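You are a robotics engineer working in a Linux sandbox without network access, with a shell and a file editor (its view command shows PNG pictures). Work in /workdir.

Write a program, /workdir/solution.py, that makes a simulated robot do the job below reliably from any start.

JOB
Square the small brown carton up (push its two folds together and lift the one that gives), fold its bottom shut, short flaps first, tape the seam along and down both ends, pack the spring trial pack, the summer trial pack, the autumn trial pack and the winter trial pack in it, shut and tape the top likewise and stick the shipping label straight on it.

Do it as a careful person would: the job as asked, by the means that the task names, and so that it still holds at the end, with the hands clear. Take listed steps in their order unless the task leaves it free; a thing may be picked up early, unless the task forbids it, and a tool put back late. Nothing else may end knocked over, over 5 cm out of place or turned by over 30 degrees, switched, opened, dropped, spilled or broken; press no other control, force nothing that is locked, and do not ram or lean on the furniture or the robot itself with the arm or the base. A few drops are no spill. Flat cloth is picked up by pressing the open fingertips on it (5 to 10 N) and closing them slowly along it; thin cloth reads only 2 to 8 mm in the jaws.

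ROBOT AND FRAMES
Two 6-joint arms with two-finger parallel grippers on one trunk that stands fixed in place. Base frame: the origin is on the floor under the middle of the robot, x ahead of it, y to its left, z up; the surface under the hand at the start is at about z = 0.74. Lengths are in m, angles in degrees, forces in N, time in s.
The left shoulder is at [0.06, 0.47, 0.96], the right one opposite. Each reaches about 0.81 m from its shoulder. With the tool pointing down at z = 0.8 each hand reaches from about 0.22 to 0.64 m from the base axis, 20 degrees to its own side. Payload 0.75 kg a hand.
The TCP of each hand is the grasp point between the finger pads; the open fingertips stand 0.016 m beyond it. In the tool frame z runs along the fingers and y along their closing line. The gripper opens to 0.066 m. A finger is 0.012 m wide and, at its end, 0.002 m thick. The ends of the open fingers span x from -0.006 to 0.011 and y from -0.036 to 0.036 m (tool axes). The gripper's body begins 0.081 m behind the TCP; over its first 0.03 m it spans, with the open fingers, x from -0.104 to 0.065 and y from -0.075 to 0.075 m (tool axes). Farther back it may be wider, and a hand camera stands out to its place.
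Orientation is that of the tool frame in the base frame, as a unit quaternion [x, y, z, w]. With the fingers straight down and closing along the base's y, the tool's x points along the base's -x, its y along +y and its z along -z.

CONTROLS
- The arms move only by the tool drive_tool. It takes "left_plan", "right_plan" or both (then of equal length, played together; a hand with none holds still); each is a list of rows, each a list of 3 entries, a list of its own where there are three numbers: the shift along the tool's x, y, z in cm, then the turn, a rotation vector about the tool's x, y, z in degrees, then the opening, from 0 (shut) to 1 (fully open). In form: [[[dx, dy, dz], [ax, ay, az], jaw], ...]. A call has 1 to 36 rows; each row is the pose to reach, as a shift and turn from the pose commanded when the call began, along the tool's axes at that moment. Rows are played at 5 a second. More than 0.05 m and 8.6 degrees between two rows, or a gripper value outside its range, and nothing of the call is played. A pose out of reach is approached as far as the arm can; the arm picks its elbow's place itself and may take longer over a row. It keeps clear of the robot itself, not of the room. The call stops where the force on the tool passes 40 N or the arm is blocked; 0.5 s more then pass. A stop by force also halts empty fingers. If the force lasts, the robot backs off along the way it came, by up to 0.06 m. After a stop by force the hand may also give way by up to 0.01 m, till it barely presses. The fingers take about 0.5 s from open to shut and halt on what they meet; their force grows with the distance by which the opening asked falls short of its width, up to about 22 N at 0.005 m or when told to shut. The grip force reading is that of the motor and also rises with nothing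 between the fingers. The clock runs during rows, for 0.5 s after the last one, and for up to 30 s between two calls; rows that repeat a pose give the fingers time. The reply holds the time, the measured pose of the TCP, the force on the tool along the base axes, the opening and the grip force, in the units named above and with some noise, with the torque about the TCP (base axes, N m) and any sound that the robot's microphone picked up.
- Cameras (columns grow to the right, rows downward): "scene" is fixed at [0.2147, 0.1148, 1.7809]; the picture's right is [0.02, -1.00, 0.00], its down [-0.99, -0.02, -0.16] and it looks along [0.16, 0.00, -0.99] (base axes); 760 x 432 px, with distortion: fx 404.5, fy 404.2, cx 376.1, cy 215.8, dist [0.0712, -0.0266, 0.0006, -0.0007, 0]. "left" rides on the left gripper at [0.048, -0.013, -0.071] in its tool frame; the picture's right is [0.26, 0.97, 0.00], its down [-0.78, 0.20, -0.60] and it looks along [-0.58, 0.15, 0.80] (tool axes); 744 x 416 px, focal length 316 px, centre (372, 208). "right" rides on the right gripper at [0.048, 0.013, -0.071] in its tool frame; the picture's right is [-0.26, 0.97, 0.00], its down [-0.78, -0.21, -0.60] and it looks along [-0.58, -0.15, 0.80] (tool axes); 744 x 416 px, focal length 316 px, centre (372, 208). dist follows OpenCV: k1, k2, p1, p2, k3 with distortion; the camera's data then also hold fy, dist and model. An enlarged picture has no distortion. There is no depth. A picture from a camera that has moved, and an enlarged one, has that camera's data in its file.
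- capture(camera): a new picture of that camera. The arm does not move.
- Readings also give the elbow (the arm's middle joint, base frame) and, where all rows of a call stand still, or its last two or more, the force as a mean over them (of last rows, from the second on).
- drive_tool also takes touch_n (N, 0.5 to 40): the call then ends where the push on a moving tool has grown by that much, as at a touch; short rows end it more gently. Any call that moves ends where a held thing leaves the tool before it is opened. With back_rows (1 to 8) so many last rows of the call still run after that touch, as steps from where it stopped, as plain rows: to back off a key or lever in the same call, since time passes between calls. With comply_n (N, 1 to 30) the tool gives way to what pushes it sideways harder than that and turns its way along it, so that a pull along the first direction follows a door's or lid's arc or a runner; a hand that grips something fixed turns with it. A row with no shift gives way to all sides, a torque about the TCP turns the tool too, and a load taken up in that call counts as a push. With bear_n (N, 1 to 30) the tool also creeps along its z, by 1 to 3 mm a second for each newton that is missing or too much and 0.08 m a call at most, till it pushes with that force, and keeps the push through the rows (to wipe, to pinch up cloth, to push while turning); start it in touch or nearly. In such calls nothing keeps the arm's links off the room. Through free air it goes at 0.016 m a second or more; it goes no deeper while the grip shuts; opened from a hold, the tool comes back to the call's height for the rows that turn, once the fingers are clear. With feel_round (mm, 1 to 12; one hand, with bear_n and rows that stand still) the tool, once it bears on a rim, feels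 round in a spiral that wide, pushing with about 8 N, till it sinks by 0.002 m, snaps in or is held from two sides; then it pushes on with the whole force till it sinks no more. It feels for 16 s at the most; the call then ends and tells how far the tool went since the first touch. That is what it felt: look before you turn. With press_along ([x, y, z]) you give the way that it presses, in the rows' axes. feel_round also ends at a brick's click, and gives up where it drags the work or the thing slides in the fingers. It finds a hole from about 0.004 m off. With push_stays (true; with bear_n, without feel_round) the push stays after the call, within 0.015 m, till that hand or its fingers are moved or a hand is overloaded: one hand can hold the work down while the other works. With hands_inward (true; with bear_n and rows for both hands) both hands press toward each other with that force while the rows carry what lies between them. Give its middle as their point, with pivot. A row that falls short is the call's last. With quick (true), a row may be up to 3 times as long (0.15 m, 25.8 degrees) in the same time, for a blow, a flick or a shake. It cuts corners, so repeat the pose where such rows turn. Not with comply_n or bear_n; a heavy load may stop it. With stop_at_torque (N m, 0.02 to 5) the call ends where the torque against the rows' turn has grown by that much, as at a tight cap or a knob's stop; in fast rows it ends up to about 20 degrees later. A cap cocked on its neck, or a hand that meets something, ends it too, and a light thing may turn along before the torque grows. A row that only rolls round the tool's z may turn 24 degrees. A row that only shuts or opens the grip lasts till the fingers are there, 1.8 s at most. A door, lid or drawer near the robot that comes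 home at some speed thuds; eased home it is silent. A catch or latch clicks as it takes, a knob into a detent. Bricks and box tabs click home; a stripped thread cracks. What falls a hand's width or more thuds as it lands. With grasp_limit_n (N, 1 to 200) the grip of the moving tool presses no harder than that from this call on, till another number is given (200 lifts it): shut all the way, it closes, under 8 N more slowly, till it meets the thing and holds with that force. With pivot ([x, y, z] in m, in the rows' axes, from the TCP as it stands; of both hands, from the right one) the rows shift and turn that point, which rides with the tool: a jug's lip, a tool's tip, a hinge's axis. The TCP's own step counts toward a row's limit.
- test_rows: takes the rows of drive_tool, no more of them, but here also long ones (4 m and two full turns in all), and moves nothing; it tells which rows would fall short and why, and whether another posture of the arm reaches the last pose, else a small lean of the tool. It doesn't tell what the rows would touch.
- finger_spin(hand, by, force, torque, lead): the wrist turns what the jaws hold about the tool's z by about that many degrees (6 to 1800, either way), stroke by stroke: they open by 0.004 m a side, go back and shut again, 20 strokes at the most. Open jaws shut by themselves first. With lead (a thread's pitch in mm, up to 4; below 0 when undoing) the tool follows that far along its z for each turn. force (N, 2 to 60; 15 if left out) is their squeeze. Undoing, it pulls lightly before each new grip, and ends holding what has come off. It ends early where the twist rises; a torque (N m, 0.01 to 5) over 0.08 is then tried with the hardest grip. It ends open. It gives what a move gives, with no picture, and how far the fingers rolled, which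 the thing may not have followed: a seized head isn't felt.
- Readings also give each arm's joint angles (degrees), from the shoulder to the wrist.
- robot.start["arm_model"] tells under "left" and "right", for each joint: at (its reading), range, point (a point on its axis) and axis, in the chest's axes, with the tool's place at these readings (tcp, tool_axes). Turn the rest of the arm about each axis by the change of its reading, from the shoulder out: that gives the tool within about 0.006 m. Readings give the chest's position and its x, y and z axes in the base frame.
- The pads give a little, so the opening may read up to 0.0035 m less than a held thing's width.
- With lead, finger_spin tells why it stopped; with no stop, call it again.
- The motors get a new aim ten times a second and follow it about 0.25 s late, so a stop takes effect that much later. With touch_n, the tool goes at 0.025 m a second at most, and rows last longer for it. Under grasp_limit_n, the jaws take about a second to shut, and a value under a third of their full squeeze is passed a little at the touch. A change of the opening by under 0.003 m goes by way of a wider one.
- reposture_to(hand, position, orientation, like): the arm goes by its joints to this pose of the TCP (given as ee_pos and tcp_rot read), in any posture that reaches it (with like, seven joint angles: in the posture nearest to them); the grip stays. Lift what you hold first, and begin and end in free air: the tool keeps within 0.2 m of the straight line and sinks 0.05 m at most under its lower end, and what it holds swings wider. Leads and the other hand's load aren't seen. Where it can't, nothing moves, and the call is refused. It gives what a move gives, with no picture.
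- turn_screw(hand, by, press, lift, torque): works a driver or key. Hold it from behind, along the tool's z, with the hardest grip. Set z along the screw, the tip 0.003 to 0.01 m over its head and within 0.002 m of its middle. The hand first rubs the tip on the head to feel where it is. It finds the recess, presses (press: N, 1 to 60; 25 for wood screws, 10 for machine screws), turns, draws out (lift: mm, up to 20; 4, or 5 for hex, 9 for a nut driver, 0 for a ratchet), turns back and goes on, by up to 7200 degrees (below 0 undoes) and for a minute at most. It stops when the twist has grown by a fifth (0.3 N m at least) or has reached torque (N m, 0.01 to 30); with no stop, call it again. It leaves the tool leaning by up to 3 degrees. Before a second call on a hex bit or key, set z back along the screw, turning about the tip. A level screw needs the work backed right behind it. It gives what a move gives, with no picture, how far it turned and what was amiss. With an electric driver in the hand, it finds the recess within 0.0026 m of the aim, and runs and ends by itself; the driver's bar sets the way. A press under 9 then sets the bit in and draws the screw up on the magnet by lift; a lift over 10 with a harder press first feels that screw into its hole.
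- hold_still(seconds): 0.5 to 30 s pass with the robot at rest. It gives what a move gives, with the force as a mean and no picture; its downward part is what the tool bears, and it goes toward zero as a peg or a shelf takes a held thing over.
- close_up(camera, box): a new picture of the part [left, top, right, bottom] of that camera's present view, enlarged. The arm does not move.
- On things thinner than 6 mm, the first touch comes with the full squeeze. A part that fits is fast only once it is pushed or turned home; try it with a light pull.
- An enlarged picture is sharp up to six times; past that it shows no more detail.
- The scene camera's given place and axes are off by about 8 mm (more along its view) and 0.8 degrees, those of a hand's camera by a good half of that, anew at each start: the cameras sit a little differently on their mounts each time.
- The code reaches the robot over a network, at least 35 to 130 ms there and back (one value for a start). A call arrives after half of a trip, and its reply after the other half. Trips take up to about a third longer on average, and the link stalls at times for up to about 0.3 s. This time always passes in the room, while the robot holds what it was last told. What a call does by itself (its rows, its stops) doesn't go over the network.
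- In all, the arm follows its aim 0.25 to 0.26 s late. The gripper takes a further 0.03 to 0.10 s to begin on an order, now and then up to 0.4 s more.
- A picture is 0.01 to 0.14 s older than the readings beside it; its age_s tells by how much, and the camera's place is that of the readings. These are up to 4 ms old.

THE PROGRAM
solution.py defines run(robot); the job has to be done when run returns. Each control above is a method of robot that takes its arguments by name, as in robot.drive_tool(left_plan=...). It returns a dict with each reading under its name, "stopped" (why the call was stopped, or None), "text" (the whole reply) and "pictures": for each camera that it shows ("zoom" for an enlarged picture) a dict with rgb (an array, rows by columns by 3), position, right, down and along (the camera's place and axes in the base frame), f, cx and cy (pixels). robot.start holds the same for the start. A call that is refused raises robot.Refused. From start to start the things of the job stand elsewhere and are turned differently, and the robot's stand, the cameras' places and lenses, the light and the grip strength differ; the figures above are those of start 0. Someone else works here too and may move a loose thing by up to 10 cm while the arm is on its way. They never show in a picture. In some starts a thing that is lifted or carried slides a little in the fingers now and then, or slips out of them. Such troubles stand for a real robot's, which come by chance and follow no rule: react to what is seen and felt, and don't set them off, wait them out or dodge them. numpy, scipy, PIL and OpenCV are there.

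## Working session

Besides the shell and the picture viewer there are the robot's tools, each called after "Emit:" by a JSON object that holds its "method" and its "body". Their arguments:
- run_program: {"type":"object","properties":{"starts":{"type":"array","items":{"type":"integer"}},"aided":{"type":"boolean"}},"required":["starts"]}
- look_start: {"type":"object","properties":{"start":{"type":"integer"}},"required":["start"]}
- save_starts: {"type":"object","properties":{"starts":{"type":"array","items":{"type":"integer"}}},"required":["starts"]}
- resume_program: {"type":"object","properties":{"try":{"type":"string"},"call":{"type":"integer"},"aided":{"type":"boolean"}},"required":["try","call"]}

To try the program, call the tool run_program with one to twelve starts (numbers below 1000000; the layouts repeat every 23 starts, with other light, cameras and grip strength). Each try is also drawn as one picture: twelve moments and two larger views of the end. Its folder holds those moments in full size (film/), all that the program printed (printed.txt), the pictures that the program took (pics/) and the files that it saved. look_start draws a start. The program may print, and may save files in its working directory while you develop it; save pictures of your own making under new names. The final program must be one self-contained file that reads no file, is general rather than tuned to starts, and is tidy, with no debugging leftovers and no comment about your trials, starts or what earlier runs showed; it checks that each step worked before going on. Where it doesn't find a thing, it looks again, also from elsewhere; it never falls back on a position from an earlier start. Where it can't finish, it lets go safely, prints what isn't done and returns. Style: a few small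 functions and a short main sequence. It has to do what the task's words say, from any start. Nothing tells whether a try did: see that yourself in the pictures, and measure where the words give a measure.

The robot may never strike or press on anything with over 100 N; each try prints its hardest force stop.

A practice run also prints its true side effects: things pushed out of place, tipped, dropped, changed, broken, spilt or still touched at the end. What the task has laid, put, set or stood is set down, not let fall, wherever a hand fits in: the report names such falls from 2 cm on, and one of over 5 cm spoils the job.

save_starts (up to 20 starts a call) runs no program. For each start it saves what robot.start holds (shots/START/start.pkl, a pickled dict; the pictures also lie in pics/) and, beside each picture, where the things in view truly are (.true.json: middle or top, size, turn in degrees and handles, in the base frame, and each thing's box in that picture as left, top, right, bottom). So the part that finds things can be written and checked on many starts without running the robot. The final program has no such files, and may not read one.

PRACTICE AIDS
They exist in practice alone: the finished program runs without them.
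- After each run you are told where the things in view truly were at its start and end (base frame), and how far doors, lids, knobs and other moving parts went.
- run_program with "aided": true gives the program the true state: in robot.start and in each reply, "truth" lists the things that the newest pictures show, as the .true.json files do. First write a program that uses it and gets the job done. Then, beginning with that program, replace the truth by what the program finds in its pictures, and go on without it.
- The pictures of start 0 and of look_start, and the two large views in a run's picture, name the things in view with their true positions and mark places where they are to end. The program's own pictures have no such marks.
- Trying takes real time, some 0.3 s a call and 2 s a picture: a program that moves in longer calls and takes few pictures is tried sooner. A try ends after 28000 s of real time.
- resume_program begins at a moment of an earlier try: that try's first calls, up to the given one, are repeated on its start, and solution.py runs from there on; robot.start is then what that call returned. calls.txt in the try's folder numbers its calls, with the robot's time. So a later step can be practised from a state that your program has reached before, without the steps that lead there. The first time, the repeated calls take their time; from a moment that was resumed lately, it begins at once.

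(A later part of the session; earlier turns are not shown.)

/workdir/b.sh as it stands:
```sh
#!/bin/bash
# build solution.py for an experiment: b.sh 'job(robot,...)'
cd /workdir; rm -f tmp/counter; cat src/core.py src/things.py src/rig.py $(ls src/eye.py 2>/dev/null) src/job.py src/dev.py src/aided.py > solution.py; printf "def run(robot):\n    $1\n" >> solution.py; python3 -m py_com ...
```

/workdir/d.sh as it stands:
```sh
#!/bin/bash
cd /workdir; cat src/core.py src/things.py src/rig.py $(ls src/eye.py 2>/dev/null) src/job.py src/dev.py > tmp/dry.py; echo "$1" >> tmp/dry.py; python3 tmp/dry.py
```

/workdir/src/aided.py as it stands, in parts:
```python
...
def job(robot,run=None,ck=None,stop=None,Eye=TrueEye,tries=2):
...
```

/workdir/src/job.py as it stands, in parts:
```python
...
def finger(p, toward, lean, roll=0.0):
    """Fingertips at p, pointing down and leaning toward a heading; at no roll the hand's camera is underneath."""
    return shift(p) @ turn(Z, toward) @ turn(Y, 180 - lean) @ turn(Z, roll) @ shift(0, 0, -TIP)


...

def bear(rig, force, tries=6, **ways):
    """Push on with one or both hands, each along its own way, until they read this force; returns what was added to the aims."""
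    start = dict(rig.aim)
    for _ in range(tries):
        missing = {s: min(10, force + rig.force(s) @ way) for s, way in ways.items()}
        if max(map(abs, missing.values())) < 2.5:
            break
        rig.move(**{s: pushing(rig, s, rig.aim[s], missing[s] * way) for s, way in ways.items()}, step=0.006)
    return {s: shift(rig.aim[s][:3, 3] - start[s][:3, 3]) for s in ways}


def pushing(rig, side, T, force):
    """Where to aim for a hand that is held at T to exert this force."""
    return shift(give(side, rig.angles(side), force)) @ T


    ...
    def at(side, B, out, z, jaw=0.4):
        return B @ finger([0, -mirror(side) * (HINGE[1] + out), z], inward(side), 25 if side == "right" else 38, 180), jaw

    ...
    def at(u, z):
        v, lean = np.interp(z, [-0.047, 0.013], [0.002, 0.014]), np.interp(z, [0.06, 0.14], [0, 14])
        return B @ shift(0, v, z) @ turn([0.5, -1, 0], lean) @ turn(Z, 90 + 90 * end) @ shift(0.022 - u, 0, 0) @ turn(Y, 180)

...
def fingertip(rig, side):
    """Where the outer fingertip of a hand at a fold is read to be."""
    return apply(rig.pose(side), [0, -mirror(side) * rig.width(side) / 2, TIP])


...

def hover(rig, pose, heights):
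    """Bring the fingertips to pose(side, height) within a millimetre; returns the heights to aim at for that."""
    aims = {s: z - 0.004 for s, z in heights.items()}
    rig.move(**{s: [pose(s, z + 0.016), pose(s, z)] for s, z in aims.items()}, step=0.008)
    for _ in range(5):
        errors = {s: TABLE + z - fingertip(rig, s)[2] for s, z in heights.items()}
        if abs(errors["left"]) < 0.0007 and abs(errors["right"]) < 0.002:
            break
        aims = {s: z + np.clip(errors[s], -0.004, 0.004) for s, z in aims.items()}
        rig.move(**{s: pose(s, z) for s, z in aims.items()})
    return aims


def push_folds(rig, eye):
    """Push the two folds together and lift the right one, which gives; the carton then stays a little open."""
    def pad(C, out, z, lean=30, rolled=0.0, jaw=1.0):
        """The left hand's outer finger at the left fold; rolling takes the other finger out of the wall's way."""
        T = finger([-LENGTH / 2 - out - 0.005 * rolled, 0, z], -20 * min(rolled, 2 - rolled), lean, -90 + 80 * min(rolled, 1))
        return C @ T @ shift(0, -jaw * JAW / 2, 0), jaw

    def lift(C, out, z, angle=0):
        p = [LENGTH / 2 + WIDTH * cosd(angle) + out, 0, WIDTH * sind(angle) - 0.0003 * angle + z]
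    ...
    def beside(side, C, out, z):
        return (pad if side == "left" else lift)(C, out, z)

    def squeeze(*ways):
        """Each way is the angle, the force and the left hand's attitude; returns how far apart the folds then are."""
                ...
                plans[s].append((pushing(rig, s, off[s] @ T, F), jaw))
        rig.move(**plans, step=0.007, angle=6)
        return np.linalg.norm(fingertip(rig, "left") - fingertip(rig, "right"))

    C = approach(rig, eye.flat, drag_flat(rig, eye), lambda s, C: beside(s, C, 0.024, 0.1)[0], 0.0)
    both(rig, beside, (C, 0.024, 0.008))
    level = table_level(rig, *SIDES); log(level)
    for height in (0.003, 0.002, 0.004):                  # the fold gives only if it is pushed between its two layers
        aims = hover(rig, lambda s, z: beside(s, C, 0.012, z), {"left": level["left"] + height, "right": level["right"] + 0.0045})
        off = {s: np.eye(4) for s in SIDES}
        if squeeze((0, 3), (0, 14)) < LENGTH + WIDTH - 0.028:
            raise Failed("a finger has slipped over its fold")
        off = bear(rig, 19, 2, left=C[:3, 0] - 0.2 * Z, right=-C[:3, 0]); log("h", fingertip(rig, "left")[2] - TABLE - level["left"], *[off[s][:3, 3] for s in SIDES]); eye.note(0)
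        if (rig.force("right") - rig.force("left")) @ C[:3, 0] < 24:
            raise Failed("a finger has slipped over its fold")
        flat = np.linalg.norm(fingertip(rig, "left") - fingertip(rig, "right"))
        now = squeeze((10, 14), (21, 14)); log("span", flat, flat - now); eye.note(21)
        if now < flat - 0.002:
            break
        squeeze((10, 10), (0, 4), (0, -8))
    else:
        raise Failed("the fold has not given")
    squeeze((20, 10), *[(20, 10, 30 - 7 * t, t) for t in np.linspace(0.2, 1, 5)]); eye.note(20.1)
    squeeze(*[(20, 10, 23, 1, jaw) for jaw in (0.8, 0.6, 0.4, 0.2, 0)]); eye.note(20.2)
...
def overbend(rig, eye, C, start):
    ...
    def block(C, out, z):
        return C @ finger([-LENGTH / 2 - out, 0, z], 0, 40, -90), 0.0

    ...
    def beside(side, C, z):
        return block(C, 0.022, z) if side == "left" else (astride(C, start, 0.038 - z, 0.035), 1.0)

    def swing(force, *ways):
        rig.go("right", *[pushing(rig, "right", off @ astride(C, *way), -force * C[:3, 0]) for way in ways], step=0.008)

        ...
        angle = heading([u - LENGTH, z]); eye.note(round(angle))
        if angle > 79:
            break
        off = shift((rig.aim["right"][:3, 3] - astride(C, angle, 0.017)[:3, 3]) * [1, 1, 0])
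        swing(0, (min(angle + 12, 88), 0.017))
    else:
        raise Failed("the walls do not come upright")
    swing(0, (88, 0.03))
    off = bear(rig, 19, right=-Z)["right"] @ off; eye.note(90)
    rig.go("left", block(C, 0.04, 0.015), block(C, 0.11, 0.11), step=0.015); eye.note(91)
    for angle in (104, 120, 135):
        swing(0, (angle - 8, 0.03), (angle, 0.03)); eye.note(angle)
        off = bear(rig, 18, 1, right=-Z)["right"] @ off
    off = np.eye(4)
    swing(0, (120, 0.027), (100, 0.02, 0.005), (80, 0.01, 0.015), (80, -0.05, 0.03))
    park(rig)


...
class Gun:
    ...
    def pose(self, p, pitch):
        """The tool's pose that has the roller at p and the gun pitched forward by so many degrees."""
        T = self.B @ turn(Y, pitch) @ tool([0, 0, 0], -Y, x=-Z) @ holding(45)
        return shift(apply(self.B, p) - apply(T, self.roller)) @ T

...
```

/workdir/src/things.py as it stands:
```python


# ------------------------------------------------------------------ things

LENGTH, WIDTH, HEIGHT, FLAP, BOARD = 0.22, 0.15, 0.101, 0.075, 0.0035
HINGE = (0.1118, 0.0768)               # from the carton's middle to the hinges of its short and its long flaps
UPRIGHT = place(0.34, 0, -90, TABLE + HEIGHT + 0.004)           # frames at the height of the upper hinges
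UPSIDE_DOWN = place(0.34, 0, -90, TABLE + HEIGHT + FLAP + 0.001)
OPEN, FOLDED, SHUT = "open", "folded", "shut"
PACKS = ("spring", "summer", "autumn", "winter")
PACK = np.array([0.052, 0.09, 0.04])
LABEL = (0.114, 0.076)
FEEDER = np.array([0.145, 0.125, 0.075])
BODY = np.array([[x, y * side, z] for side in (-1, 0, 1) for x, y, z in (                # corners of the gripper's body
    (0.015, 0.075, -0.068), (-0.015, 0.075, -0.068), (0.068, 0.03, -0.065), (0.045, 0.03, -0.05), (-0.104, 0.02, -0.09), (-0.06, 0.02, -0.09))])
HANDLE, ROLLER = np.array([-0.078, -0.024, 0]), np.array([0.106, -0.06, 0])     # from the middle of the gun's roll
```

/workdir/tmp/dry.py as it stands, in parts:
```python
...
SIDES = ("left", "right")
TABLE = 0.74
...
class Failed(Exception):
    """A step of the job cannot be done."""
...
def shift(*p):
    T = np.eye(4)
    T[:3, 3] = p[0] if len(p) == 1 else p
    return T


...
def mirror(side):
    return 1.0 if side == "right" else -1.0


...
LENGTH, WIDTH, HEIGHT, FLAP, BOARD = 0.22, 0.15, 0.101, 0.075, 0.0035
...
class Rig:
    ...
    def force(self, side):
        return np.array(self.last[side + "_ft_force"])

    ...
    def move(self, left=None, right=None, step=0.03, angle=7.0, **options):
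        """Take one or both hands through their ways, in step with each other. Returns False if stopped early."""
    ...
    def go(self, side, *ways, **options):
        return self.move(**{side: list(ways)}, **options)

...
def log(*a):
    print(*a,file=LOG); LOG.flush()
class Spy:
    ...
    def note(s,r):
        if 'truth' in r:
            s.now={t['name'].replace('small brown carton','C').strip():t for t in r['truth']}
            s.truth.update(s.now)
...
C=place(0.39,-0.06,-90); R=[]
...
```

```bash
cd /workdir; cp src/job.py tmp/job_083.py; python3 - <<'E'
import re
s=open('src/job.py').read()
old=s[s.index('def bear('):s.index('def pushing(')]
new='''def bear(rig, force, tries=7, **ways):
    """Push on with one or both hands, each along its own way, until they read this force; returns what was added to the aims."""
    start = dict(rig.aim)
    for _ in range(tries):
        missing = {s: min(10, force + rig.force(s) @ way) for s, way in ways.items()}
        missing = {s: m for s, m in missing.items() if not -5 < m < 2.5}
        if not missing:
            break
        rig.move(**{s: pushing(rig, s, rig.aim[s], 0.7 * m * ways[s]) for s, m in missing.items()}, step=0.006)
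    return {s: shift(rig.aim[s][:3, 3] - start[s][:3, 3]) for s in ways}


'''
s=s.replace(old,new)
old=s[s.index('def hover('):s.index('def push_folds(')]
new='''def close_in(rig, pose, heights, along):
    """Slant down and inward in short steps, so that no joint sticks, until both fingertips meet the folds at these heights.

    Returns the heights and the distance from the folds that were then aimed at."""
    aims = {s: z + 0.003 for s, z in heights.items()}
    rig.move(**{s: [pose(s, 0.03, z + 0.016), pose(s, 0.042, z + 0.014), pose(s, 0.034, z)] for s, z in aims.items()}, step=0.012)
    for out in (0.028, 0.022, 0.016, *np.arange(0.01, -0.024, -0.005)):
        errors = {s: TABLE + z - fingertip(rig, s)[2] for s, z in heights.items()}
        aims = {s: np.clip(z + np.clip(0.7 * errors[s], -0.005, 0.0015), heights[s] - 0.01, heights[s] + 0.006) for s, z in aims.items()}
        rig.move(**{s: pose(s, out, z) for s, z in aims.items()}); log("   in %.3f" % out, *[np.round([1000 * (aims[s] - heights[s]), 1000 * (fingertip(rig, s)[2] - TABLE - heights[s]), rig.force(s) @ along], 1) for s in SIDES], np.linalg.norm(fingertip(rig, "left") - fingertip(rig, "right")).round(4))
        if out < 0.012 and (rig.force("right") - rig.force("left")) @ along > 11:
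            return aims, out
    raise Failed("a finger has slipped over its fold")


'''
s=s.replace(old,new)
old=s[s.index('        aims = hover(rig, lambda'):s.index('        flat = np.linalg.norm(fingertip')]
new='''        heights = {"left": level["left"] + height, "right": level["right"] + 0.0045}
        aims, out = close_in(rig, lambda s, out, z: beside(s, C, out, z), heights, C[:3, 0])
        off = {s: shift(mirror(s) * (out + 0.012) * C[:3, 0]) for s in SIDES}
        squeeze((0, 14))
        off = {s: T @ off[s] for s, T in bear(rig, 19, 2, left=C[:3, 0] - 0.2 * Z, right=-C[:3, 0]).items()}; log("h", fingertip(rig, "left")[2] - TABLE - level["left"], *[off[s][:3, 3] for s in SIDES]); eye.note(0)
        if (rig.force("right") - rig.force("left")) @ C[:3, 0] < 24:
            raise Failed("a finger has slipped over its fold")
'''
s=s.replace(old,new)
s=s.replace('''        return C @ finger([-LENGTH / 2 - out, 0, z], 0, 40, -90), 0.0''','''        return C @ finger([-LENGTH / 2 - out, 0, z], -10, 38, -60), 0.0''')
old=s[s.index('    off = bear(rig, 19, right=-Z)["right"] @ off; eye.note(90)'):s.index('    off = np.eye(4)\n    swing(0, (120')]
new='''    off = bear(rig, 19, right=-Z)["right"] @ off; eye.note(90)
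    top = fingertip(rig, "right")[2]
    rig.go("left", block(C, 0.04, 0.015), block(C, 0.11, 0.11), step=0.015); eye.note(91)
    for angle in (104, 116, 124, 131, 138):               # the walls stop dead at 135 degrees
        swing(0, (angle - 4, 0.03), (angle, 0.03)); eye.note(angle); log("    sunk", top - fingertip(rig, "right")[2])
        if top - fingertip(rig, "right")[2] > 0.032:
            break
        off = bear(rig, 18, 1, right=-Z)["right"] @ shift(off[:3, 3] * [0.6, 0.6, 1])
'''
s=s.replace(old,new)
open('src/job.py','w').write(s)
E
./d.sh "
C=place(0.385,-0.06,-90)
for s,T,F in (('left',C@finger([-0.11,0,0.003],0,30,-90)@shift(0,-JAW/2,0),C[:3,0]),('right',C@finger([0.26,0,0.004],180,8,90),-C[:3,0])):
    q=posture(s,T); print(s,q.round(),1000*give(s,q,F),1000*give(s,q,-Z))
"
```

```text
left [46. 42. 89. 40. 33. 15.] [-1.8    -1.9276  0.541 ] [-0.4863  0.541  -1.2448]
right [ 20.  25. 121.  14.  32.   8.] [-0.4338  1.7409  0.1811] [-0.4576 -0.1811 -0.5014]
```

```bash
cd /workdir; python3 - <<'E'
s=open('src/job.py').read()
old=s[s.index('    off = bear(rig, 19, right=-Z)["right"] @ off; eye.note(90)'):s.index('    off = np.eye(4)\n    swing(0, (120')]
new='''    off = bear(rig, 19, right=-Z)["right"] @ shift(off[:3, 3] / 2); eye.note(90)
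    top = fingertip(rig, "right")[2]
    rig.go("left", block(C, 0.04, 0.015), block(C, 0.11, 0.11), step=0.015); eye.note(91)
    for angle in (104, 116, 124, 131, 137, 143):          # the walls stop dead at 135 degrees
        swing(0, (angle - 4, 0.03), (angle, 0.03)); eye.note(angle); log("    sunk", top - fingertip(rig, "right")[2])
        if top - fingertip(rig, "right")[2] > 0.032:
            break
        off = bear(rig, 18, 1, right=-Z)["right"] @ off
'''
s=s.replace(old,new)
open('src/job.py','w').write(s)
E
./b.sh 'job(robot,stop=6)'
```

```text
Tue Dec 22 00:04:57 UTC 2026
```

Emit:
{"method": "run_program", "body": {"starts": [1,8,10,14,20], "aided": true}}

```text
start 1: the program ran to its end; ended at 161 s after 114 calls; force stops 2, the hardest at 43 N; side effects: none; picture: runs/084_start1/film.png
truly, at the start (base frame, m): small brown carton middle [0.471, -0.083, 0.742], turned -66.0 degrees; spring trial pack middle [0.389, 0.313, 0.76], turned -138.0 degrees; small brown carton inside top [0.43, -0.101, 0.818], turned -66.0 degrees; summer trial pack middle [0.411, 0.158, 0.76], turned 133.0 degrees; autumn trial pack middle [0.486, 0.291, 0.76], turned -173.0 degrees; winter trial pack middle [0.525, 0.174, 0.76], turned -89.0 degrees; shipping label middle [0.652, 0.165, 0.815], turned -118.0 degrees; small brown carton left bottom flap middle [0.379, -0.085, 0.748], turned to 0.0 degrees (shut 90.0, open 0.0); small brown carton front bottom flap middle [0.389, -0.119, 0.742], turned to 0.0 degrees (shut 90.0, open 0.0); small brown carton left wall middle [0.456, -0.051, 0.748], turned to 2.0 degrees (shut 90.0, open 0.0); small brown carton left top flap middle [0.534, -0.017, 0.748], turned to 0.0 degrees (shut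 90.0, open 0.0); small brown carton back bottom flap middle [0.449, -0.256, 0.751], turned to 0.0 degrees (shut 90.0, open 0.0); small brown carton front top flap middle [0.552, -0.047, 0.742], turned to 0.0 degrees (shut 90.0, open 0.0); small brown carton back wall middle [0.531, -0.22, 0.751], turned to 178.0 degrees (shut 90.0, open 0.0); label feeder middle [0.675, 0.153, 0.777], turned -118.0 degrees; small brown carton back top flap middle [0.612, -0.184, 0.751], turned to 0.0 degrees (shut 90.0, open 0.0)
truly, at the end (base frame, m): small brown carton middle [0.406, -0.064, 0.742], turned -83.0 degrees; spring trial pack middle [0.389, 0.313, 0.76], turned -138.0 degrees; small brown carton inside top [0.361, -0.069, 0.818], turned -83.0 degrees; summer trial pack middle [0.536, 0.418, 0.76], turned 91.0 degrees; autumn trial pack middle [0.486, 0.291, 0.76], turned -173.0 degrees; winter trial pack middle [0.416, 0.416, 0.76], turned -119.0 degrees; shipping label middle [0.652, 0.165, 0.815], turned -118.0 degrees; small brown carton right bottom flap middle [0.343, -0.257, 0.756], turned to -0.1 degrees (shut 90.0, open 0.0); small brown carton back bottom flap middle [0.335, -0.221, 0.774], turned to 0.1 degrees (shut 90.0, open 0.0); small brown carton back wall middle [0.423, -0.21, 0.774], turned to 169.1 degrees (shut 90.0, open 0.0); small brown carton right top flap middle [0.512, -0.236, 0.756], turned to 0.2 degrees (shut 90.0, open 0.0); small brown carton back top flap middle [0.511, -0.199, 0.774], turned to -0.0 degrees (shut 90.0, open 0.0); red tape gun middle [0.598, -0.488, 0.769], turned 23.0 degrees
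truly, parts that move: small brown carton left bottom flap turns from 90 (shut) to 0 (open) degrees: 0 at the start, 0 to 0.9 on the way, -0 at the end; small brown carton front bottom flap turns from 90 (shut) to 0 (open) degrees: 0 at the start, 0 to 0.8 on the way, 0.8 at the end; small brown carton left wall turns from 90 (shut) to 0 (open) degrees: 2 at the start, 2 to 45.5 on the way, 10.9 at the end; small brown carton left top flap turns from 90 (shut) to 0 (open) degrees: 0 at the start, 0 to 0 on the way, -0 at the end; small brown carton back bottom flap turns from 90 (shut) to 0 (open) degrees: 0 at the start, 0 to 0.1 on the way, 0.1 at the end; small brown carton front top flap turns from 90 (shut) to 0 (open) degrees: 0 at the start, 0 to 0.8 on the way, 0.8 at the end; small brown carton back wall turns from 90 (shut) to 0 (open) degrees: 178 at the start, 134.5 to 178 on the way, 169.1 at the end; small brown carton back top flap turns from 90 (shut) to 0 (open) degrees: 0 at the start, 0 to 0 on the way, -0 at the end
square up: stopped in row 4 (left hand): the force on the tool passed its limit at 40 N (the readings are from after the stop); the commanded pose is now the measured one
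square up: stopped in row 4 (left hand): the force on the tool passed its limit at 43 N (the readings are from after the stop); the commanded pose is now the measured one

start 8: the program ran to its end; ended at 181 s after 131 calls; force stops 0; side effects: none; picture: runs/084_start8/film.png
truly, at the start (base frame, m): spring trial pack middle [0.454, 0.326, 0.76], turned 140.0 degrees; small brown carton inside top [0.362, -0.111, 0.818], turned -81.0 degrees; summer trial pack middle [0.339, 0.374, 0.76], turned -25.0 degrees; autumn trial pack middle [0.433, 0.16, 0.76], turned 52.0 degrees; winter trial pack middle [0.583, 0.166, 0.76], turned 120.0 degrees; shipping label middle [0.575, 0.329, 0.815], turned -117.0 degrees; small brown carton left bottom flap middle [0.316, -0.083, 0.748], turned to 0.0 degrees (shut 90.0, open 0.0); label feeder middle [0.599, 0.317, 0.777], turned -117.0 degrees; small brown carton front bottom flap middle [0.318, -0.118, 0.742], turned to 0.0 degrees (shut 90.0, open 0.0); small brown carton left wall middle [0.4, -0.069, 0.748], turned to 2.0 degrees (shut 90.0, open 0.0); small brown carton left top flap middle [0.484, -0.055, 0.748], turned to 0.0 degrees (shut 90.0, open 0.0); small brown carton back bottom flap middle [0.342, -0.266, 0.751], turned to 0.0 degrees (shut 90.0, open 0.0); small brown carton front top flap middle [0.493, -0.089, 0.742], turned to 0.0 degrees (shut 90.0, open 0.0); small brown carton back wall middle [0.43, -0.252, 0.751], turned to 178.0 degrees (shut 90.0, open 0.0); small brown carton back top flap middle [0.518, -0.237, 0.751], turned to 0.0 degrees (shut 90.0, open 0.0)
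truly, at the end (base frame, m): small brown carton middle [0.371, -0.098, 0.742], turned -84.0 degrees; spring trial pack middle [0.454, 0.326, 0.76], turned 140.0 degrees; small brown carton inside top [0.326, -0.103, 0.818], turned -84.0 degrees; summer trial pack middle [0.339, 0.374, 0.76], turned -25.0 degrees; autumn trial pack middle [0.344, 0.236, 0.76], turned 89.0 degrees; winter trial pack middle [0.471, 0.437, 0.76], turned 88.0 degrees; shipping label middle [0.575, 0.329, 0.815], turned -117.0 degrees; small brown carton back bottom flap middle [0.297, -0.237, 0.82], turned to 0.0 degrees (shut 90.0, open 0.0); small brown carton right bottom flap middle [0.306, -0.282, 0.779], turned to 0.0 degrees (shut 90.0, open 0.0); small brown carton back wall middle [0.385, -0.227, 0.82], turned to 150.1 degrees (shut 90.0, open 0.0); small brown carton right wall middle [0.39, -0.273, 0.779], turned to 29.9 degrees (shut 90.0, open 0.0); small brown carton back top flap middle [0.473, -0.217, 0.82], turned to 0.0 degrees (shut 90.0, open 0.0); small brown carton right top flap middle [0.474, -0.263, 0.779], turned to -0.0 degrees (shut 90.0, open 0.0); label feeder middle [0.599, 0.317, 0.777], turned -117.0 degrees; small brown carton front bottom flap middle [0.282, -0.108, 0.742], turned to 0.2 degrees (shut 90.0, open 0.0)
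truly, parts that move: small brown carton left bottom flap turns from 90 (shut) to 0 (open) degrees: 0 at the start, 0 to 0 on the way, 0 at the end; small brown carton front bottom flap turns from 90 (shut) to 0 (open) degrees: 0 at the start, 0 to 0.2 on the way, 0.2 at the end; small brown carton left wall turns from 90 (shut) to 0 (open) degrees: 2 at the start, 2 to 81.5 on the way, 29.9 at the end; small brown carton left top flap turns from 90 (shut) to 0 (open) degrees: 0 at the start, 0 to 0 on the way, 0 at the end; small brown carton back bottom flap turns from 90 (shut) to 0 (open) degrees: 0 at the start, 0 to 0 on the way, 0 at the end; small brown carton front top flap turns from 90 (shut) to 0 (open) degrees: 0 at the start, 0 to 0.2 on the way, 0.2 at the end; small brown carton back wall turns from 90 (shut) to 0 (open) degrees: 178 at the start, 98.5 to 178 on the way, 150.1 at the end; small brown carton back top flap turns from 90 (shut) to 0 (open) degrees: 0 at the start, 0 to 0 on the way, 0 at the end
set aside: the winter pack is not between the fingers
square up: the table is not under the fingers
square up: the table is not under the fingers

start 10: the program ran to its end; ended at 118 s after 86 calls; force stops 2, the hardest at 40 N; side effects: none; picture: runs/084_start10/film.png
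truly, at the start (base frame, m): spring trial pack middle [0.246, 0.255, 0.76], turned -58.0 degrees; small brown carton inside top [0.272, -0.116, 0.818], turned -56.0 degrees; summer trial pack middle [0.389, 0.41, 0.76], turned -66.0 degrees; autumn trial pack middle [0.405, 0.235, 0.76], turned -62.0 degrees; winter trial pack middle [0.312, 0.11, 0.76], turned -147.0 degrees; shipping label middle [0.526, 0.193, 0.815], turned -108.0 degrees; small brown carton left wall middle [0.289, -0.062, 0.748], turned to 2.0 degrees (shut 90.0, open 0.0); small brown carton left top flap middle [0.36, -0.015, 0.748], turned to 0.0 degrees (shut 90.0, open 0.0); small brown carton front top flap middle [0.383, -0.042, 0.742], turned to 0.0 degrees (shut 90.0, open 0.0); small brown carton left bottom flap middle [0.218, -0.109, 0.748], turned to 0.0 degrees (shut 90.0, open 0.0); small brown carton front bottom flap middle [0.235, -0.14, 0.742], turned to 0.0 degrees (shut 90.0, open 0.0); small brown carton back wall middle [0.392, -0.216, 0.751], turned to 178.0 degrees (shut 90.0, open 0.0); small brown carton back top flap middle [0.466, -0.167, 0.751], turned to 0.0 degrees (shut 90.0, open 0.0); label feeder middle [0.551, 0.185, 0.777], turned -108.0 degrees; small brown carton back bottom flap middle [0.318, -0.265, 0.751], turned to 0.0 degrees (shut 90.0, open 0.0); small brown carton right wall middle [0.411, -0.245, 0.744], turned to 2.0 degrees (shut 90.0, open 0.0)
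truly, at the end (base frame, m): small brown carton middle [0.356, -0.066, 0.742], turned -87.0 degrees; spring trial pack middle [0.246, 0.255, 0.76], turned -58.0 degrees; small brown carton inside top [0.312, -0.069, 0.818], turned -87.0 degrees; autumn trial pack middle [0.405, 0.235, 0.76], turned -62.0 degrees; winter trial pack middle [0.529, 0.419, 0.76], turned -91.0 degrees; shipping label middle [0.526, 0.193, 0.815], turned -108.0 degrees; red tape gun middle [0.429, -0.422, 0.769], turned 23.0 degrees; small brown carton right bottom flap middle [0.282, -0.253, 0.764], turned to -0.0 degrees (shut 90.0, open 0.0); small brown carton back bottom flap middle [0.276, -0.214, 0.79], turned to 0.0 degrees (shut 90.0, open 0.0); small brown carton right wall middle [0.366, -0.248, 0.764], turned to 17.4 degrees (shut 90.0, open 0.0); small brown carton back wall middle [0.364, -0.209, 0.79], turned to 162.6 degrees (shut 90.0, open 0.0); small brown carton right top flap middle [0.451, -0.243, 0.764], turned to -0.0 degrees (shut 90.0, open 0.0); small brown carton back top flap middle [0.453, -0.204, 0.79], turned to 0.0 degrees (shut 90.0, open 0.0)
truly, parts that move: small brown carton left wall turns from 90 (shut) to 0 (open) degrees: 2 at the start, 2 to 60.3 on the way, 17.4 at the end; small brown carton left top flap turns from 90 (shut) to 0 (open) degrees: 0 at the start, 0 to 0 on the way, 0 at the end; small brown carton front top flap turns from 90 (shut) to 0 (open) degrees: 0 at the start, 0 to 1.1 on the way, 1.1 at the end; small brown carton left bottom flap turns from 90 (shut) to 0 (open) degrees: 0 at the start, 0 to 0 on the way, 0 at the end; small brown carton front bottom flap turns from 90 (shut) to 0 (open) degrees: 0 at the start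, 0 to 1.1 on the way, 1.1 at the end; small brown carton back wall turns from 90 (shut) to 0 (open) degrees: 178 at the start, 119.7 to 178 on the way, 162.6 at the end; small brown carton back top flap turns from 90 (shut) to 0 (open) degrees: 0 at the start, 0 to 0 on the way, 0 at the end; small brown carton back bottom flap turns from 90 (shut) to 0 (open) degrees: 0 at the start, 0 to 0 on the way, 0 at the end
square up: stopped in row 4 (right hand): the force on the tool passed its limit at 40 N (the readings are from after the stop); the commanded pose is now the measured one
square up: stopped in row 4 (left hand): the force on the tool passed its limit at 40 N (the readings are from after the stop); the commanded pose is now the measured one

start 14: the program ran to its end; ended at 193 s after 131 calls; force stops 2, the hardest at 40 N; side effects: none; picture: runs/084_start14/film.png
truly, at the start (base frame, m): small brown carton middle [0.462, -0.097, 0.742], turned -69.0 degrees; spring trial pack middle [0.413, 0.293, 0.76], turned -151.0 degrees; small brown carton inside top [0.42, -0.113, 0.818], turned -69.0 degrees; summer trial pack middle [0.403, 0.133, 0.76], turned -70.0 degrees; autumn trial pack middle [0.547, 0.334, 0.76], turned -167.0 degrees; winter trial pack middle [0.548, 0.189, 0.76], turned -131.0 degrees; shipping label middle [0.674, 0.184, 0.815], turned -108.0 degrees; small brown carton left bottom flap middle [0.37, -0.095, 0.748], turned to 0.0 degrees (shut 90.0, open 0.0); small brown carton left wall middle [0.449, -0.064, 0.748], turned to 2.0 degrees (shut 90.0, open 0.0); small brown carton front bottom flap middle [0.379, -0.129, 0.742], turned to 0.0 degrees (shut 90.0, open 0.0); small brown carton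 left top flap middle [0.528, -0.033, 0.748], turned to 0.0 degrees (shut 90.0, open 0.0); small brown carton front top flap middle [0.545, -0.065, 0.742], turned to 0.0 degrees (shut 90.0, open 0.0); small brown carton back bottom flap middle [0.433, -0.269, 0.751], turned to 0.0 degrees (shut 90.0, open 0.0); small brown carton back wall middle [0.516, -0.237, 0.751], turned to 178.0 degrees (shut 90.0, open 0.0); small brown carton back top flap middle [0.598, -0.205, 0.751], turned to 0.0 degrees (shut 90.0, open 0.0); label feeder middle [0.699, 0.175, 0.777], turned -108.0 degrees
truly, at the end (base frame, m): small brown carton middle [0.41, -0.09, 0.742], turned -82.0 degrees; spring trial pack middle [0.413, 0.293, 0.76], turned -151.0 degrees; small brown carton inside top [0.366, -0.096, 0.818], turned -82.0 degrees; summer trial pack middle [0.423, 0.42, 0.76], turned -88.0 degrees; autumn trial pack middle [0.547, 0.334, 0.76], turned -167.0 degrees; winter trial pack middle [0.554, 0.44, 0.76], turned -89.0 degrees; shipping label middle [0.674, 0.184, 0.815], turned -108.0 degrees; small brown carton back bottom flap middle [0.341, -0.23, 0.822], turned to 0.0 degrees (shut 90.0, open 0.0); small brown carton right bottom flap middle [0.352, -0.276, 0.78], turned to -0.0 degrees (shut 90.0, open 0.0); small brown carton back wall middle [0.429, -0.217, 0.822], turned to 149.3 degrees (shut 90.0, open 0.0); red tape gun middle [0.512, -0.476, 0.769], turned -7.0 degrees; small brown carton back top flap middle [0.517, -0.204, 0.822], turned to 0.0 degrees (shut 90.0, open 0.0); small brown carton front bottom flap middle [0.322, -0.103, 0.742], turned to 0.1 degrees (shut 90.0, open 0.0)
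truly, parts that move: small brown carton left bottom flap turns from 90 (shut) to 0 (open) degrees: 0 at the start, 0 to 0 on the way, 0 at the end; small brown carton left wall turns from 90 (shut) to 0 (open) degrees: 2 at the start, 2 to 82.1 on the way, 30.7 at the end; small brown carton front bottom flap turns from 90 (shut) to 0 (open) degrees: 0 at the start, 0 to 0.1 on the way, 0.1 at the end; small brown carton left top flap turns from 90 (shut) to 0 (open) degrees: 0 at the start, 0 to 0 on the way, 0 at the end; small brown carton front top flap turns from 90 (shut) to 0 (open) degrees: 0 at the start, 0 to 1.6 on the way, 1.3 at the end; small brown carton back bottom flap turns from 90 (shut) to 0 (open) degrees: 0 at the start, 0 to 0 on the way, 0 at the end; small brown carton back wall turns from 90 (shut) to 0 (open) degrees: 178 at the start, 97.9 to 178 on the way, 149.3 at the end; small brown carton back top flap turns from 90 (shut) to 0 (open) degrees: 0 at the start, 0 to 0 on the way, 0 at the end
set aside: the summer pack is not between the fingers
square up: stopped in row 5 (left hand): the force on the tool passed its limit at 40 N (the readings are from after the stop); the commanded pose is now the measured one
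square up: stopped in row 4 (left hand): the force on the tool passed its limit at 40 N (the readings are from after the stop); the commanded pose is now the measured one

start 20: the program ran to its end; ended at 160 s after 119 calls; force stops 2, the hardest at 40 N; side effects: none; picture: runs/084_start20/film.png
truly, at the start (base frame, m): small brown carton middle [0.4, -0.045, 0.742], turned -90.0 degrees; spring trial pack middle [0.305, 0.27, 0.76], turned -88.0 degrees; small brown carton inside top [0.355, -0.045, 0.818], turned -90.0 degrees; summer trial pack middle [0.377, 0.191, 0.76], turned -106.0 degrees; autumn trial pack middle [0.43, 0.27, 0.76], turned -91.0 degrees; winter trial pack middle [0.441, 0.348, 0.76], turned 96.0 degrees; shipping label middle [0.555, 0.23, 0.815], turned -90.0 degrees; small brown carton left bottom flap middle [0.315, -0.01, 0.748], turned to 0.0 degrees (shut 90.0, open 0.0); small brown carton left wall middle [0.4, -0.01, 0.748], turned to 2.0 degrees (shut 90.0, open 0.0); small brown carton front bottom flap middle [0.311, -0.045, 0.742], turned to 0.0 degrees (shut 90.0, open 0.0); small brown carton left top flap middle [0.485, -0.01, 0.748], turned to 0.0 degrees (shut 90.0, open 0.0); small brown carton front top flap middle [0.489, -0.045, 0.742], turned to 0.0 degrees (shut 90.0, open 0.0); small brown carton back bottom flap middle [0.311, -0.195, 0.751], turned to 0.0 degrees (shut 90.0, open 0.0); small brown carton back wall middle [0.4, -0.195, 0.751], turned to 178.0 degrees (shut 90.0, open 0.0); small brown carton back top flap middle [0.489, -0.195, 0.751], turned to 0.0 degrees (shut 90.0, open 0.0); label feeder middle [0.581, 0.23, 0.777], turned -90.0 degrees
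truly, at the end (base frame, m): small brown carton middle [0.379, -0.067, 0.742], turned -84.0 degrees; spring trial pack middle [0.305, 0.27, 0.76], turned -88.0 degrees; small brown carton inside top [0.335, -0.071, 0.818], turned -84.0 degrees; summer trial pack middle [0.309, 0.42, 0.76], turned -90.0 degrees; autumn trial pack middle [0.43, 0.27, 0.76], turned -91.0 degrees; winter trial pack middle [0.441, 0.348, 0.76], turned 96.0 degrees; shipping label middle [0.555, 0.23, 0.815], turned -90.0 degrees; small brown carton back bottom flap middle [0.304, -0.208, 0.815], turned to 0.0 degrees (shut 90.0, open 0.0); red tape gun middle [0.414, -0.476, 0.769], turned 10.0 degrees; small brown carton right bottom flap middle [0.312, -0.251, 0.777], turned to 0.0 degrees (shut 90.0, open 0.0); small brown carton back wall middle [0.393, -0.199, 0.815], turned to 152.4 degrees (shut 90.0, open 0.0); small brown carton right wall middle [0.397, -0.243, 0.777], turned to 27.6 degrees (shut 90.0, open 0.0); small brown carton back top flap middle [0.481, -0.19, 0.815], turned to 0.0 degrees (shut 90.0, open 0.0)
truly, parts that move: small brown carton left bottom flap turns from 90 (shut) to 0 (open) degrees: 0 at the start, 0 to 0 on the way, 0 at the end; small brown carton left wall turns from 90 (shut) to 0 (open) degrees: 2 at the start, 2 to 82.3 on the way, 27.6 at the end; small brown carton front bottom flap turns from 90 (shut) to 0 (open) degrees: 0 at the start, 0 to 0.4 on the way, 0.4 at the end; small brown carton left top flap turns from 90 (shut) to 0 (open) degrees: 0 at the start, 0 to 0 on the way, 0 at the end; small brown carton front top flap turns from 90 (shut) to 0 (open) degrees: 0 at the start, 0 to 1 on the way, 1 at the end; small brown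 carton back bottom flap turns from 90 (shut) to 0 (open) degrees: 0 at the start, 0 to 0 on the way, 0 at the end; small brown carton back wall turns from 90 (shut) to 0 (open) degrees: 178 at the start, 97.8 to 178 on the way, 152.4 at the end; small brown carton back top flap turns from 90 (shut) to 0 (open) degrees: 0 at the start, 0 to 0 on the way, 0 at the end
square up: stopped in row 4 (left hand): the force on the tool passed its limit at 40 N (the readings are from after the stop); the commanded pose is now the measured one
square up: stopped in row 4 (left hand): the force on the tool passed its limit at 40 N (the readings are from after the stop); the commanded pose is now the measured one
```

```bash
cd /workdir; for r in runs/084_start1 runs/084_start20 runs/084_start10; do echo $r; sed -n '/== 4/,$p' $r/log.txt | cut -c1-150 | grep -v "^  tube"| head -48; done
```

```text
runs/084_start1
== 4 squaring the carton up
{'left': np.float64(0.0012647834696858373), 'right': np.float64(0.0007919520248568235)}
   in 0.028 [ 0.6  1.5 -3.3] [1.4 0.2 0.2] 0.4274
   in 0.022 [-0.4 -0.2 -3. ] [ 1.3 -0.   0.1] 0.4148
   in 0.016 [-0.3  0.6 -4.2] [1.3 0.9 1.3] 0.4028
   in 0.010 [-0.7 -0.1 -4. ] [ 0.7 -0.3  0.3] 0.3907
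   in 0.005 [-0.7 -0.6 -4. ] [ 0.9 -0.4  0.7] 0.3807
   in 0.000 [-0.2 -0.5 -5.2] [1.2 0.3 1.8] 0.3743
   in -0.005 [ 0.1 -0.5 -9. ] [1.  0.2 5.9] 0.3743
h 0.001985875882629884 [-0.0141 -0.0075  0.0021] [-0.0038  0.0075  0.001 ]
    0 2 [ 0.419 -0.057] -87 [ 3 16  4] [ -2 -19   6]
span 0.3751658580403068 0.0046501219624148216
    21 17 [ 0.417 -0.058] -87 [-3 22  5] [  0 -17   0]
    20.1 18 [ 0.41  -0.064] -85 [ 0 14 10] [  3 -18   2]
    20.2 18 [ 0.402 -0.063] -83 [-12  24  16] [  3 -16   2]
    32 28 [ 0.407 -0.066] -84 [-12  26  17] [  0 -16   4]
  #76 drive_tool: stopped in row 4 (left hand): the force on the tool passed its limit at 40 N (the readings | 
PRINT square up: stopped in row 4 (left hand): the force on the tool passed its limit at 40 N (the readings are from after the stop); the commanded po
{'left': np.float64(0.0010274744684790615), 'right': np.float64(0.0008476419536128654)}
   in 0.028 [-0.4  2.4 -3.8] [-0.1  0.6  1.6] 0.4236
   in 0.022 [-2.1  0.2 -3.4] [-0.5 -0.   1.2] 0.4116
   in 0.016 [-2.2  0.2 -4.7] [-0.5 -0.1  0.9] 0.3993
   in 0.010 [-2.4  0.1 -3.7] [-0.4  0.6  0.8] 0.3874
   in 0.005 [-2.5  0.2 -3.5] [-0.8 -0.   1.4] 0.3786
   in 0.000 [-2.6 -0.6 -9.5] [-0.8 -0.5  4.2] 0.3775
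h 0.001931383915482754 [-0.0206 -0.0087  0.0034] [-0.0028  0.0011  0.0008]
    0 8 [ 0.419 -0.06 ] -86 [ 3 17  7] [  0 -17   2]
span 0.3790696859810468 0.010034370547797766
    21 25 [ 0.412 -0.067] -84 [-4 24  5] [  2 -15   3]
    20.1 25 [ 0.405 -0.071] -82 [-3 14 11] [  3 -13   4]
    20.2 26 [ 0.395 -0.071] -80 [-12  24  15] [  2 -16   5]
    32 36 [ 0.401 -0.076] -82 [-10  23  13] [  1 -14   5]
  #110 drive_tool: stopped in row 4 (left hand): the force on the tool passed its limit at 43 N (the readings | 
PRINT square up: stopped in row 4 (left hand): the force on the tool passed its limit at 43 N (the readings are from after the stop); the commanded po
GAVE UP squaring the carton up stopped in row 4 (left hand): the force on the tool passed its limit at 43 N (the readings are from after the stop); th
runs/084_start20
== 4 squaring the carton up
{'left': np.float64(0.0002463323454297006), 'right': np.float64(0.0016958145441092753)}
   in 0.028 [ 0.5  1.4 -2.5] [-1.4  0.8  1.5] 0.4271
   in 0.022 [-0.4 -0.4 -2. ] [-2.   0.3  1.8] 0.4155
   in 0.016 [-0.2  0.2 -3.1] [-2.2  0.6  0.2] 0.4023
   in 0.010 [-0.3 -0.7 -2.8] [-2.6  0.1  2.1] 0.392
   in 0.005 [ 0.1  0.1 -2.7] [-2.6  0.7  1.7] 0.3823
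   in 0.000 [ 0.  -0.9 -3.5] [-3.1 -0.9  3.3] 0.3749
   in -0.005 [ 0.7 -1.7 -7.9] [-2.5 -0.4  4.6] 0.3745
h 0.0005843803584659746 [-0.02   -0.0137  0.0029] [-0.0031  0.0042  0.0012]
    0 2 [ 0.4  -0.04] -90 [ 7 16  6] [  0 -17   2]
span 0.37488907172512387 0.0016677588997139892
    21 2 [ 0.396 -0.043] -90 [-4 24  4] [  0 -17  -1]
   in 0.028 [ 0.2  0.8 -2.6] [-2.   1.2  0.2] 0.4276
   in 0.022 [-0.4  0.6 -3.2] [-2.8  1.   0.4] 0.4162
   in 0.016 [-0.8 -0.6 -2.4] [-3.5 -0.5  1.3] 0.4024
   in 0.010 [-0.4 -0.8 -2.4] [-3.2 -0.2  0.8] 0.3909
   in 0.005 [ 0.1 -0.2 -3.1] [-3.   0.6  1.9] 0.3818
   in 0.000 [ 0.2 -0.  -4. ] [-3.4 -0.6  1.6] 0.3751
   in -0.005 [ 0.2 -1.  -8. ] [-3.  -0.4  5.5] 0.3748
h 0.00029090852310420523 [-0.0195 -0.0131  0.0028] [-0.0027  0.0026  0.001 ]
    0 2 [ 0.396 -0.041] -89 [ 6 17  6] [ -2 -17   0]
span 0.375036213359036 0.0017182187503052004
    21 2 [ 0.392 -0.042] -88 [-2 24  3] [  0 -17  -2]
   in 0.028 [ 1.   1.  -2.8] [-1.5  1.6  1. ] 0.4274
   in 0.022 [ 0.3  0.4 -3. ] [-2.6  0.4  1. ] 0.4141
   in 0.016 [-0.   0.  -2.3] [-2.9  0.3  0.9] 0.4019
   in 0.010 [-0.1 -0.2 -3.2] [-3.1 -0.4  1.6] 0.3908
   in 0.005 [ 0.1 -0.4 -2.8] [-2.8 -0.   1.7] 0.3823
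   in 0.000 [ 0.3 -0.7 -4.7] [-2.8  0.4  1.3] 0.3756
   in -0.005 [ 0.8 -0.7 -8.6] [-3.  -0.2  5.6] 0.375
h 0.002943193576172898 [-0.0194 -0.013   0.0027] [-0.0031  0.0041  0.0012]
    0 2 [ 0.392 -0.04 ] -87 [ 4 18  6] [ -2 -18   1]
span 0.37551797800936043 0.005264590080020282
    21 18 [ 0.386 -0.046] -86 [-4 24  6] [  0 -17  -1]
    20.1 18 [ 0.379 -0.052] -84 [ 1 13 11] [  2 -16   2]
    20.2 18 [ 0.372 -0.051] -82 [-11  24  13] [  2 -17   3]
    32 28 [ 0.377 -0.054] -83 [-10  26  16] [ -1 -18   4]
    44 42 [ 0.382 -0.057] -83 [-10  30  20] [  0 -16  10]
    56 54 [ 0.386 -0.06 ] -83 [-5 22 12] [ -6 -18  16]
    66 80 [ 0.374 -0.083] -83 [0 5 0] [-4 -7  1]
    76 82 [ 0.379 -0.073] -85 [2 7 0] [ -4 -11   1]
  #101 drive_tool: stopped in row 4 (left hand): the force on the tool passed its limit at 40 N (the readings | 
PRINT square up: stopped in row 4 (left hand): the force on the tool passed its limit at 40 N (the readings are from after the stop); the commanded po
  #115 drive_tool: stopped in row 4 (left hand): the force on the tool passed its limit at 40 N (the readings | 
PRINT square up: stopped in row 4 (left hand): the force on the tool passed its limit at 40 N (the readings are from after the stop); the commanded po
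GAVE UP squaring the carton up stopped in row 4 (left hand): the force on the tool passed its limit at 40 N (the readings are from after the stop); th
runs/084_start10
== 4 squaring the carton up
{'left': np.float64(0.0004921082414960365), 'right': np.float64(0.002284168269683029)}
   in 0.028 [ 0.8  0.8 -3. ] [2.1 0.6 1. ] 0.4281
   in 0.022 [ 0.3 -0.  -2.8] [ 1.7 -0.6  0.5] 0.4167
   in 0.016 [ 0.3 -0.6 -3.5] [ 2.1 -0.3  1.2] 0.4065
   in 0.010 [ 0.7  0.5 -3.5] [ 2.3 -0.2  1. ] 0.3933
   in 0.005 [ 0.3  1.  -3.5] [2.5 0.4 1.8] 0.3834
   in 0.000 [-0.4  0.8 -3.5] [2.2 0.5 2.3] 0.3745
   in -0.005 [ -0.9  -0.4 -12. ] [1.8 0.5 6.4] 0.3737
h 0.0028527160759774794 [-0.0183 -0.0111  0.0042] [-0.0035  0.0069  0.0012]
    0 2 [ 0.363 -0.061] -85 [ 1 19  7] [  0 -19   3]
span 0.37329572483637075 0.006170467118903844
    21 18 [ 0.359 -0.065] -85 [-2 23  5] [  1 -16  -1]
    20.1 18 [ 0.352 -0.071] -82 [ 0 13 11] [  2 -18   3]
    20.2 18 [ 0.34  -0.069] -80 [-11  24  16] [  2 -17   2]
    32 28 [ 0.345 -0.072] -81 [-11  27  17] [  1 -17   4]
    44 40 [ 0.35  -0.077] -81 [-10  28  18] [  2 -17  10]
    56 48 [ 0.353 -0.079] -81 [-8 28 20] [ -5 -22  17]
  #67 drive_tool: stopped in row 4 (right hand): the force on the tool passed its limit at 40 N (the reading | 
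PRINT square up: stopped in row 4 (right hand): the force on the tool passed its limit at 40 N (the readings are from after the stop); the commanded p
  #82 drive_tool: stopped in row 4 (left hand): the force on the tool passed its limit at 40 N (the readings | 
PRINT square up: stopped in row 4 (left hand): the force on the tool passed its limit at 40 N (the readings are from after the stop); the commanded po
GAVE UP squaring the carton up stopped in row 4 (left hand): the force on the tool passed its limit at 40 N (the readings are from after the stop); th
```

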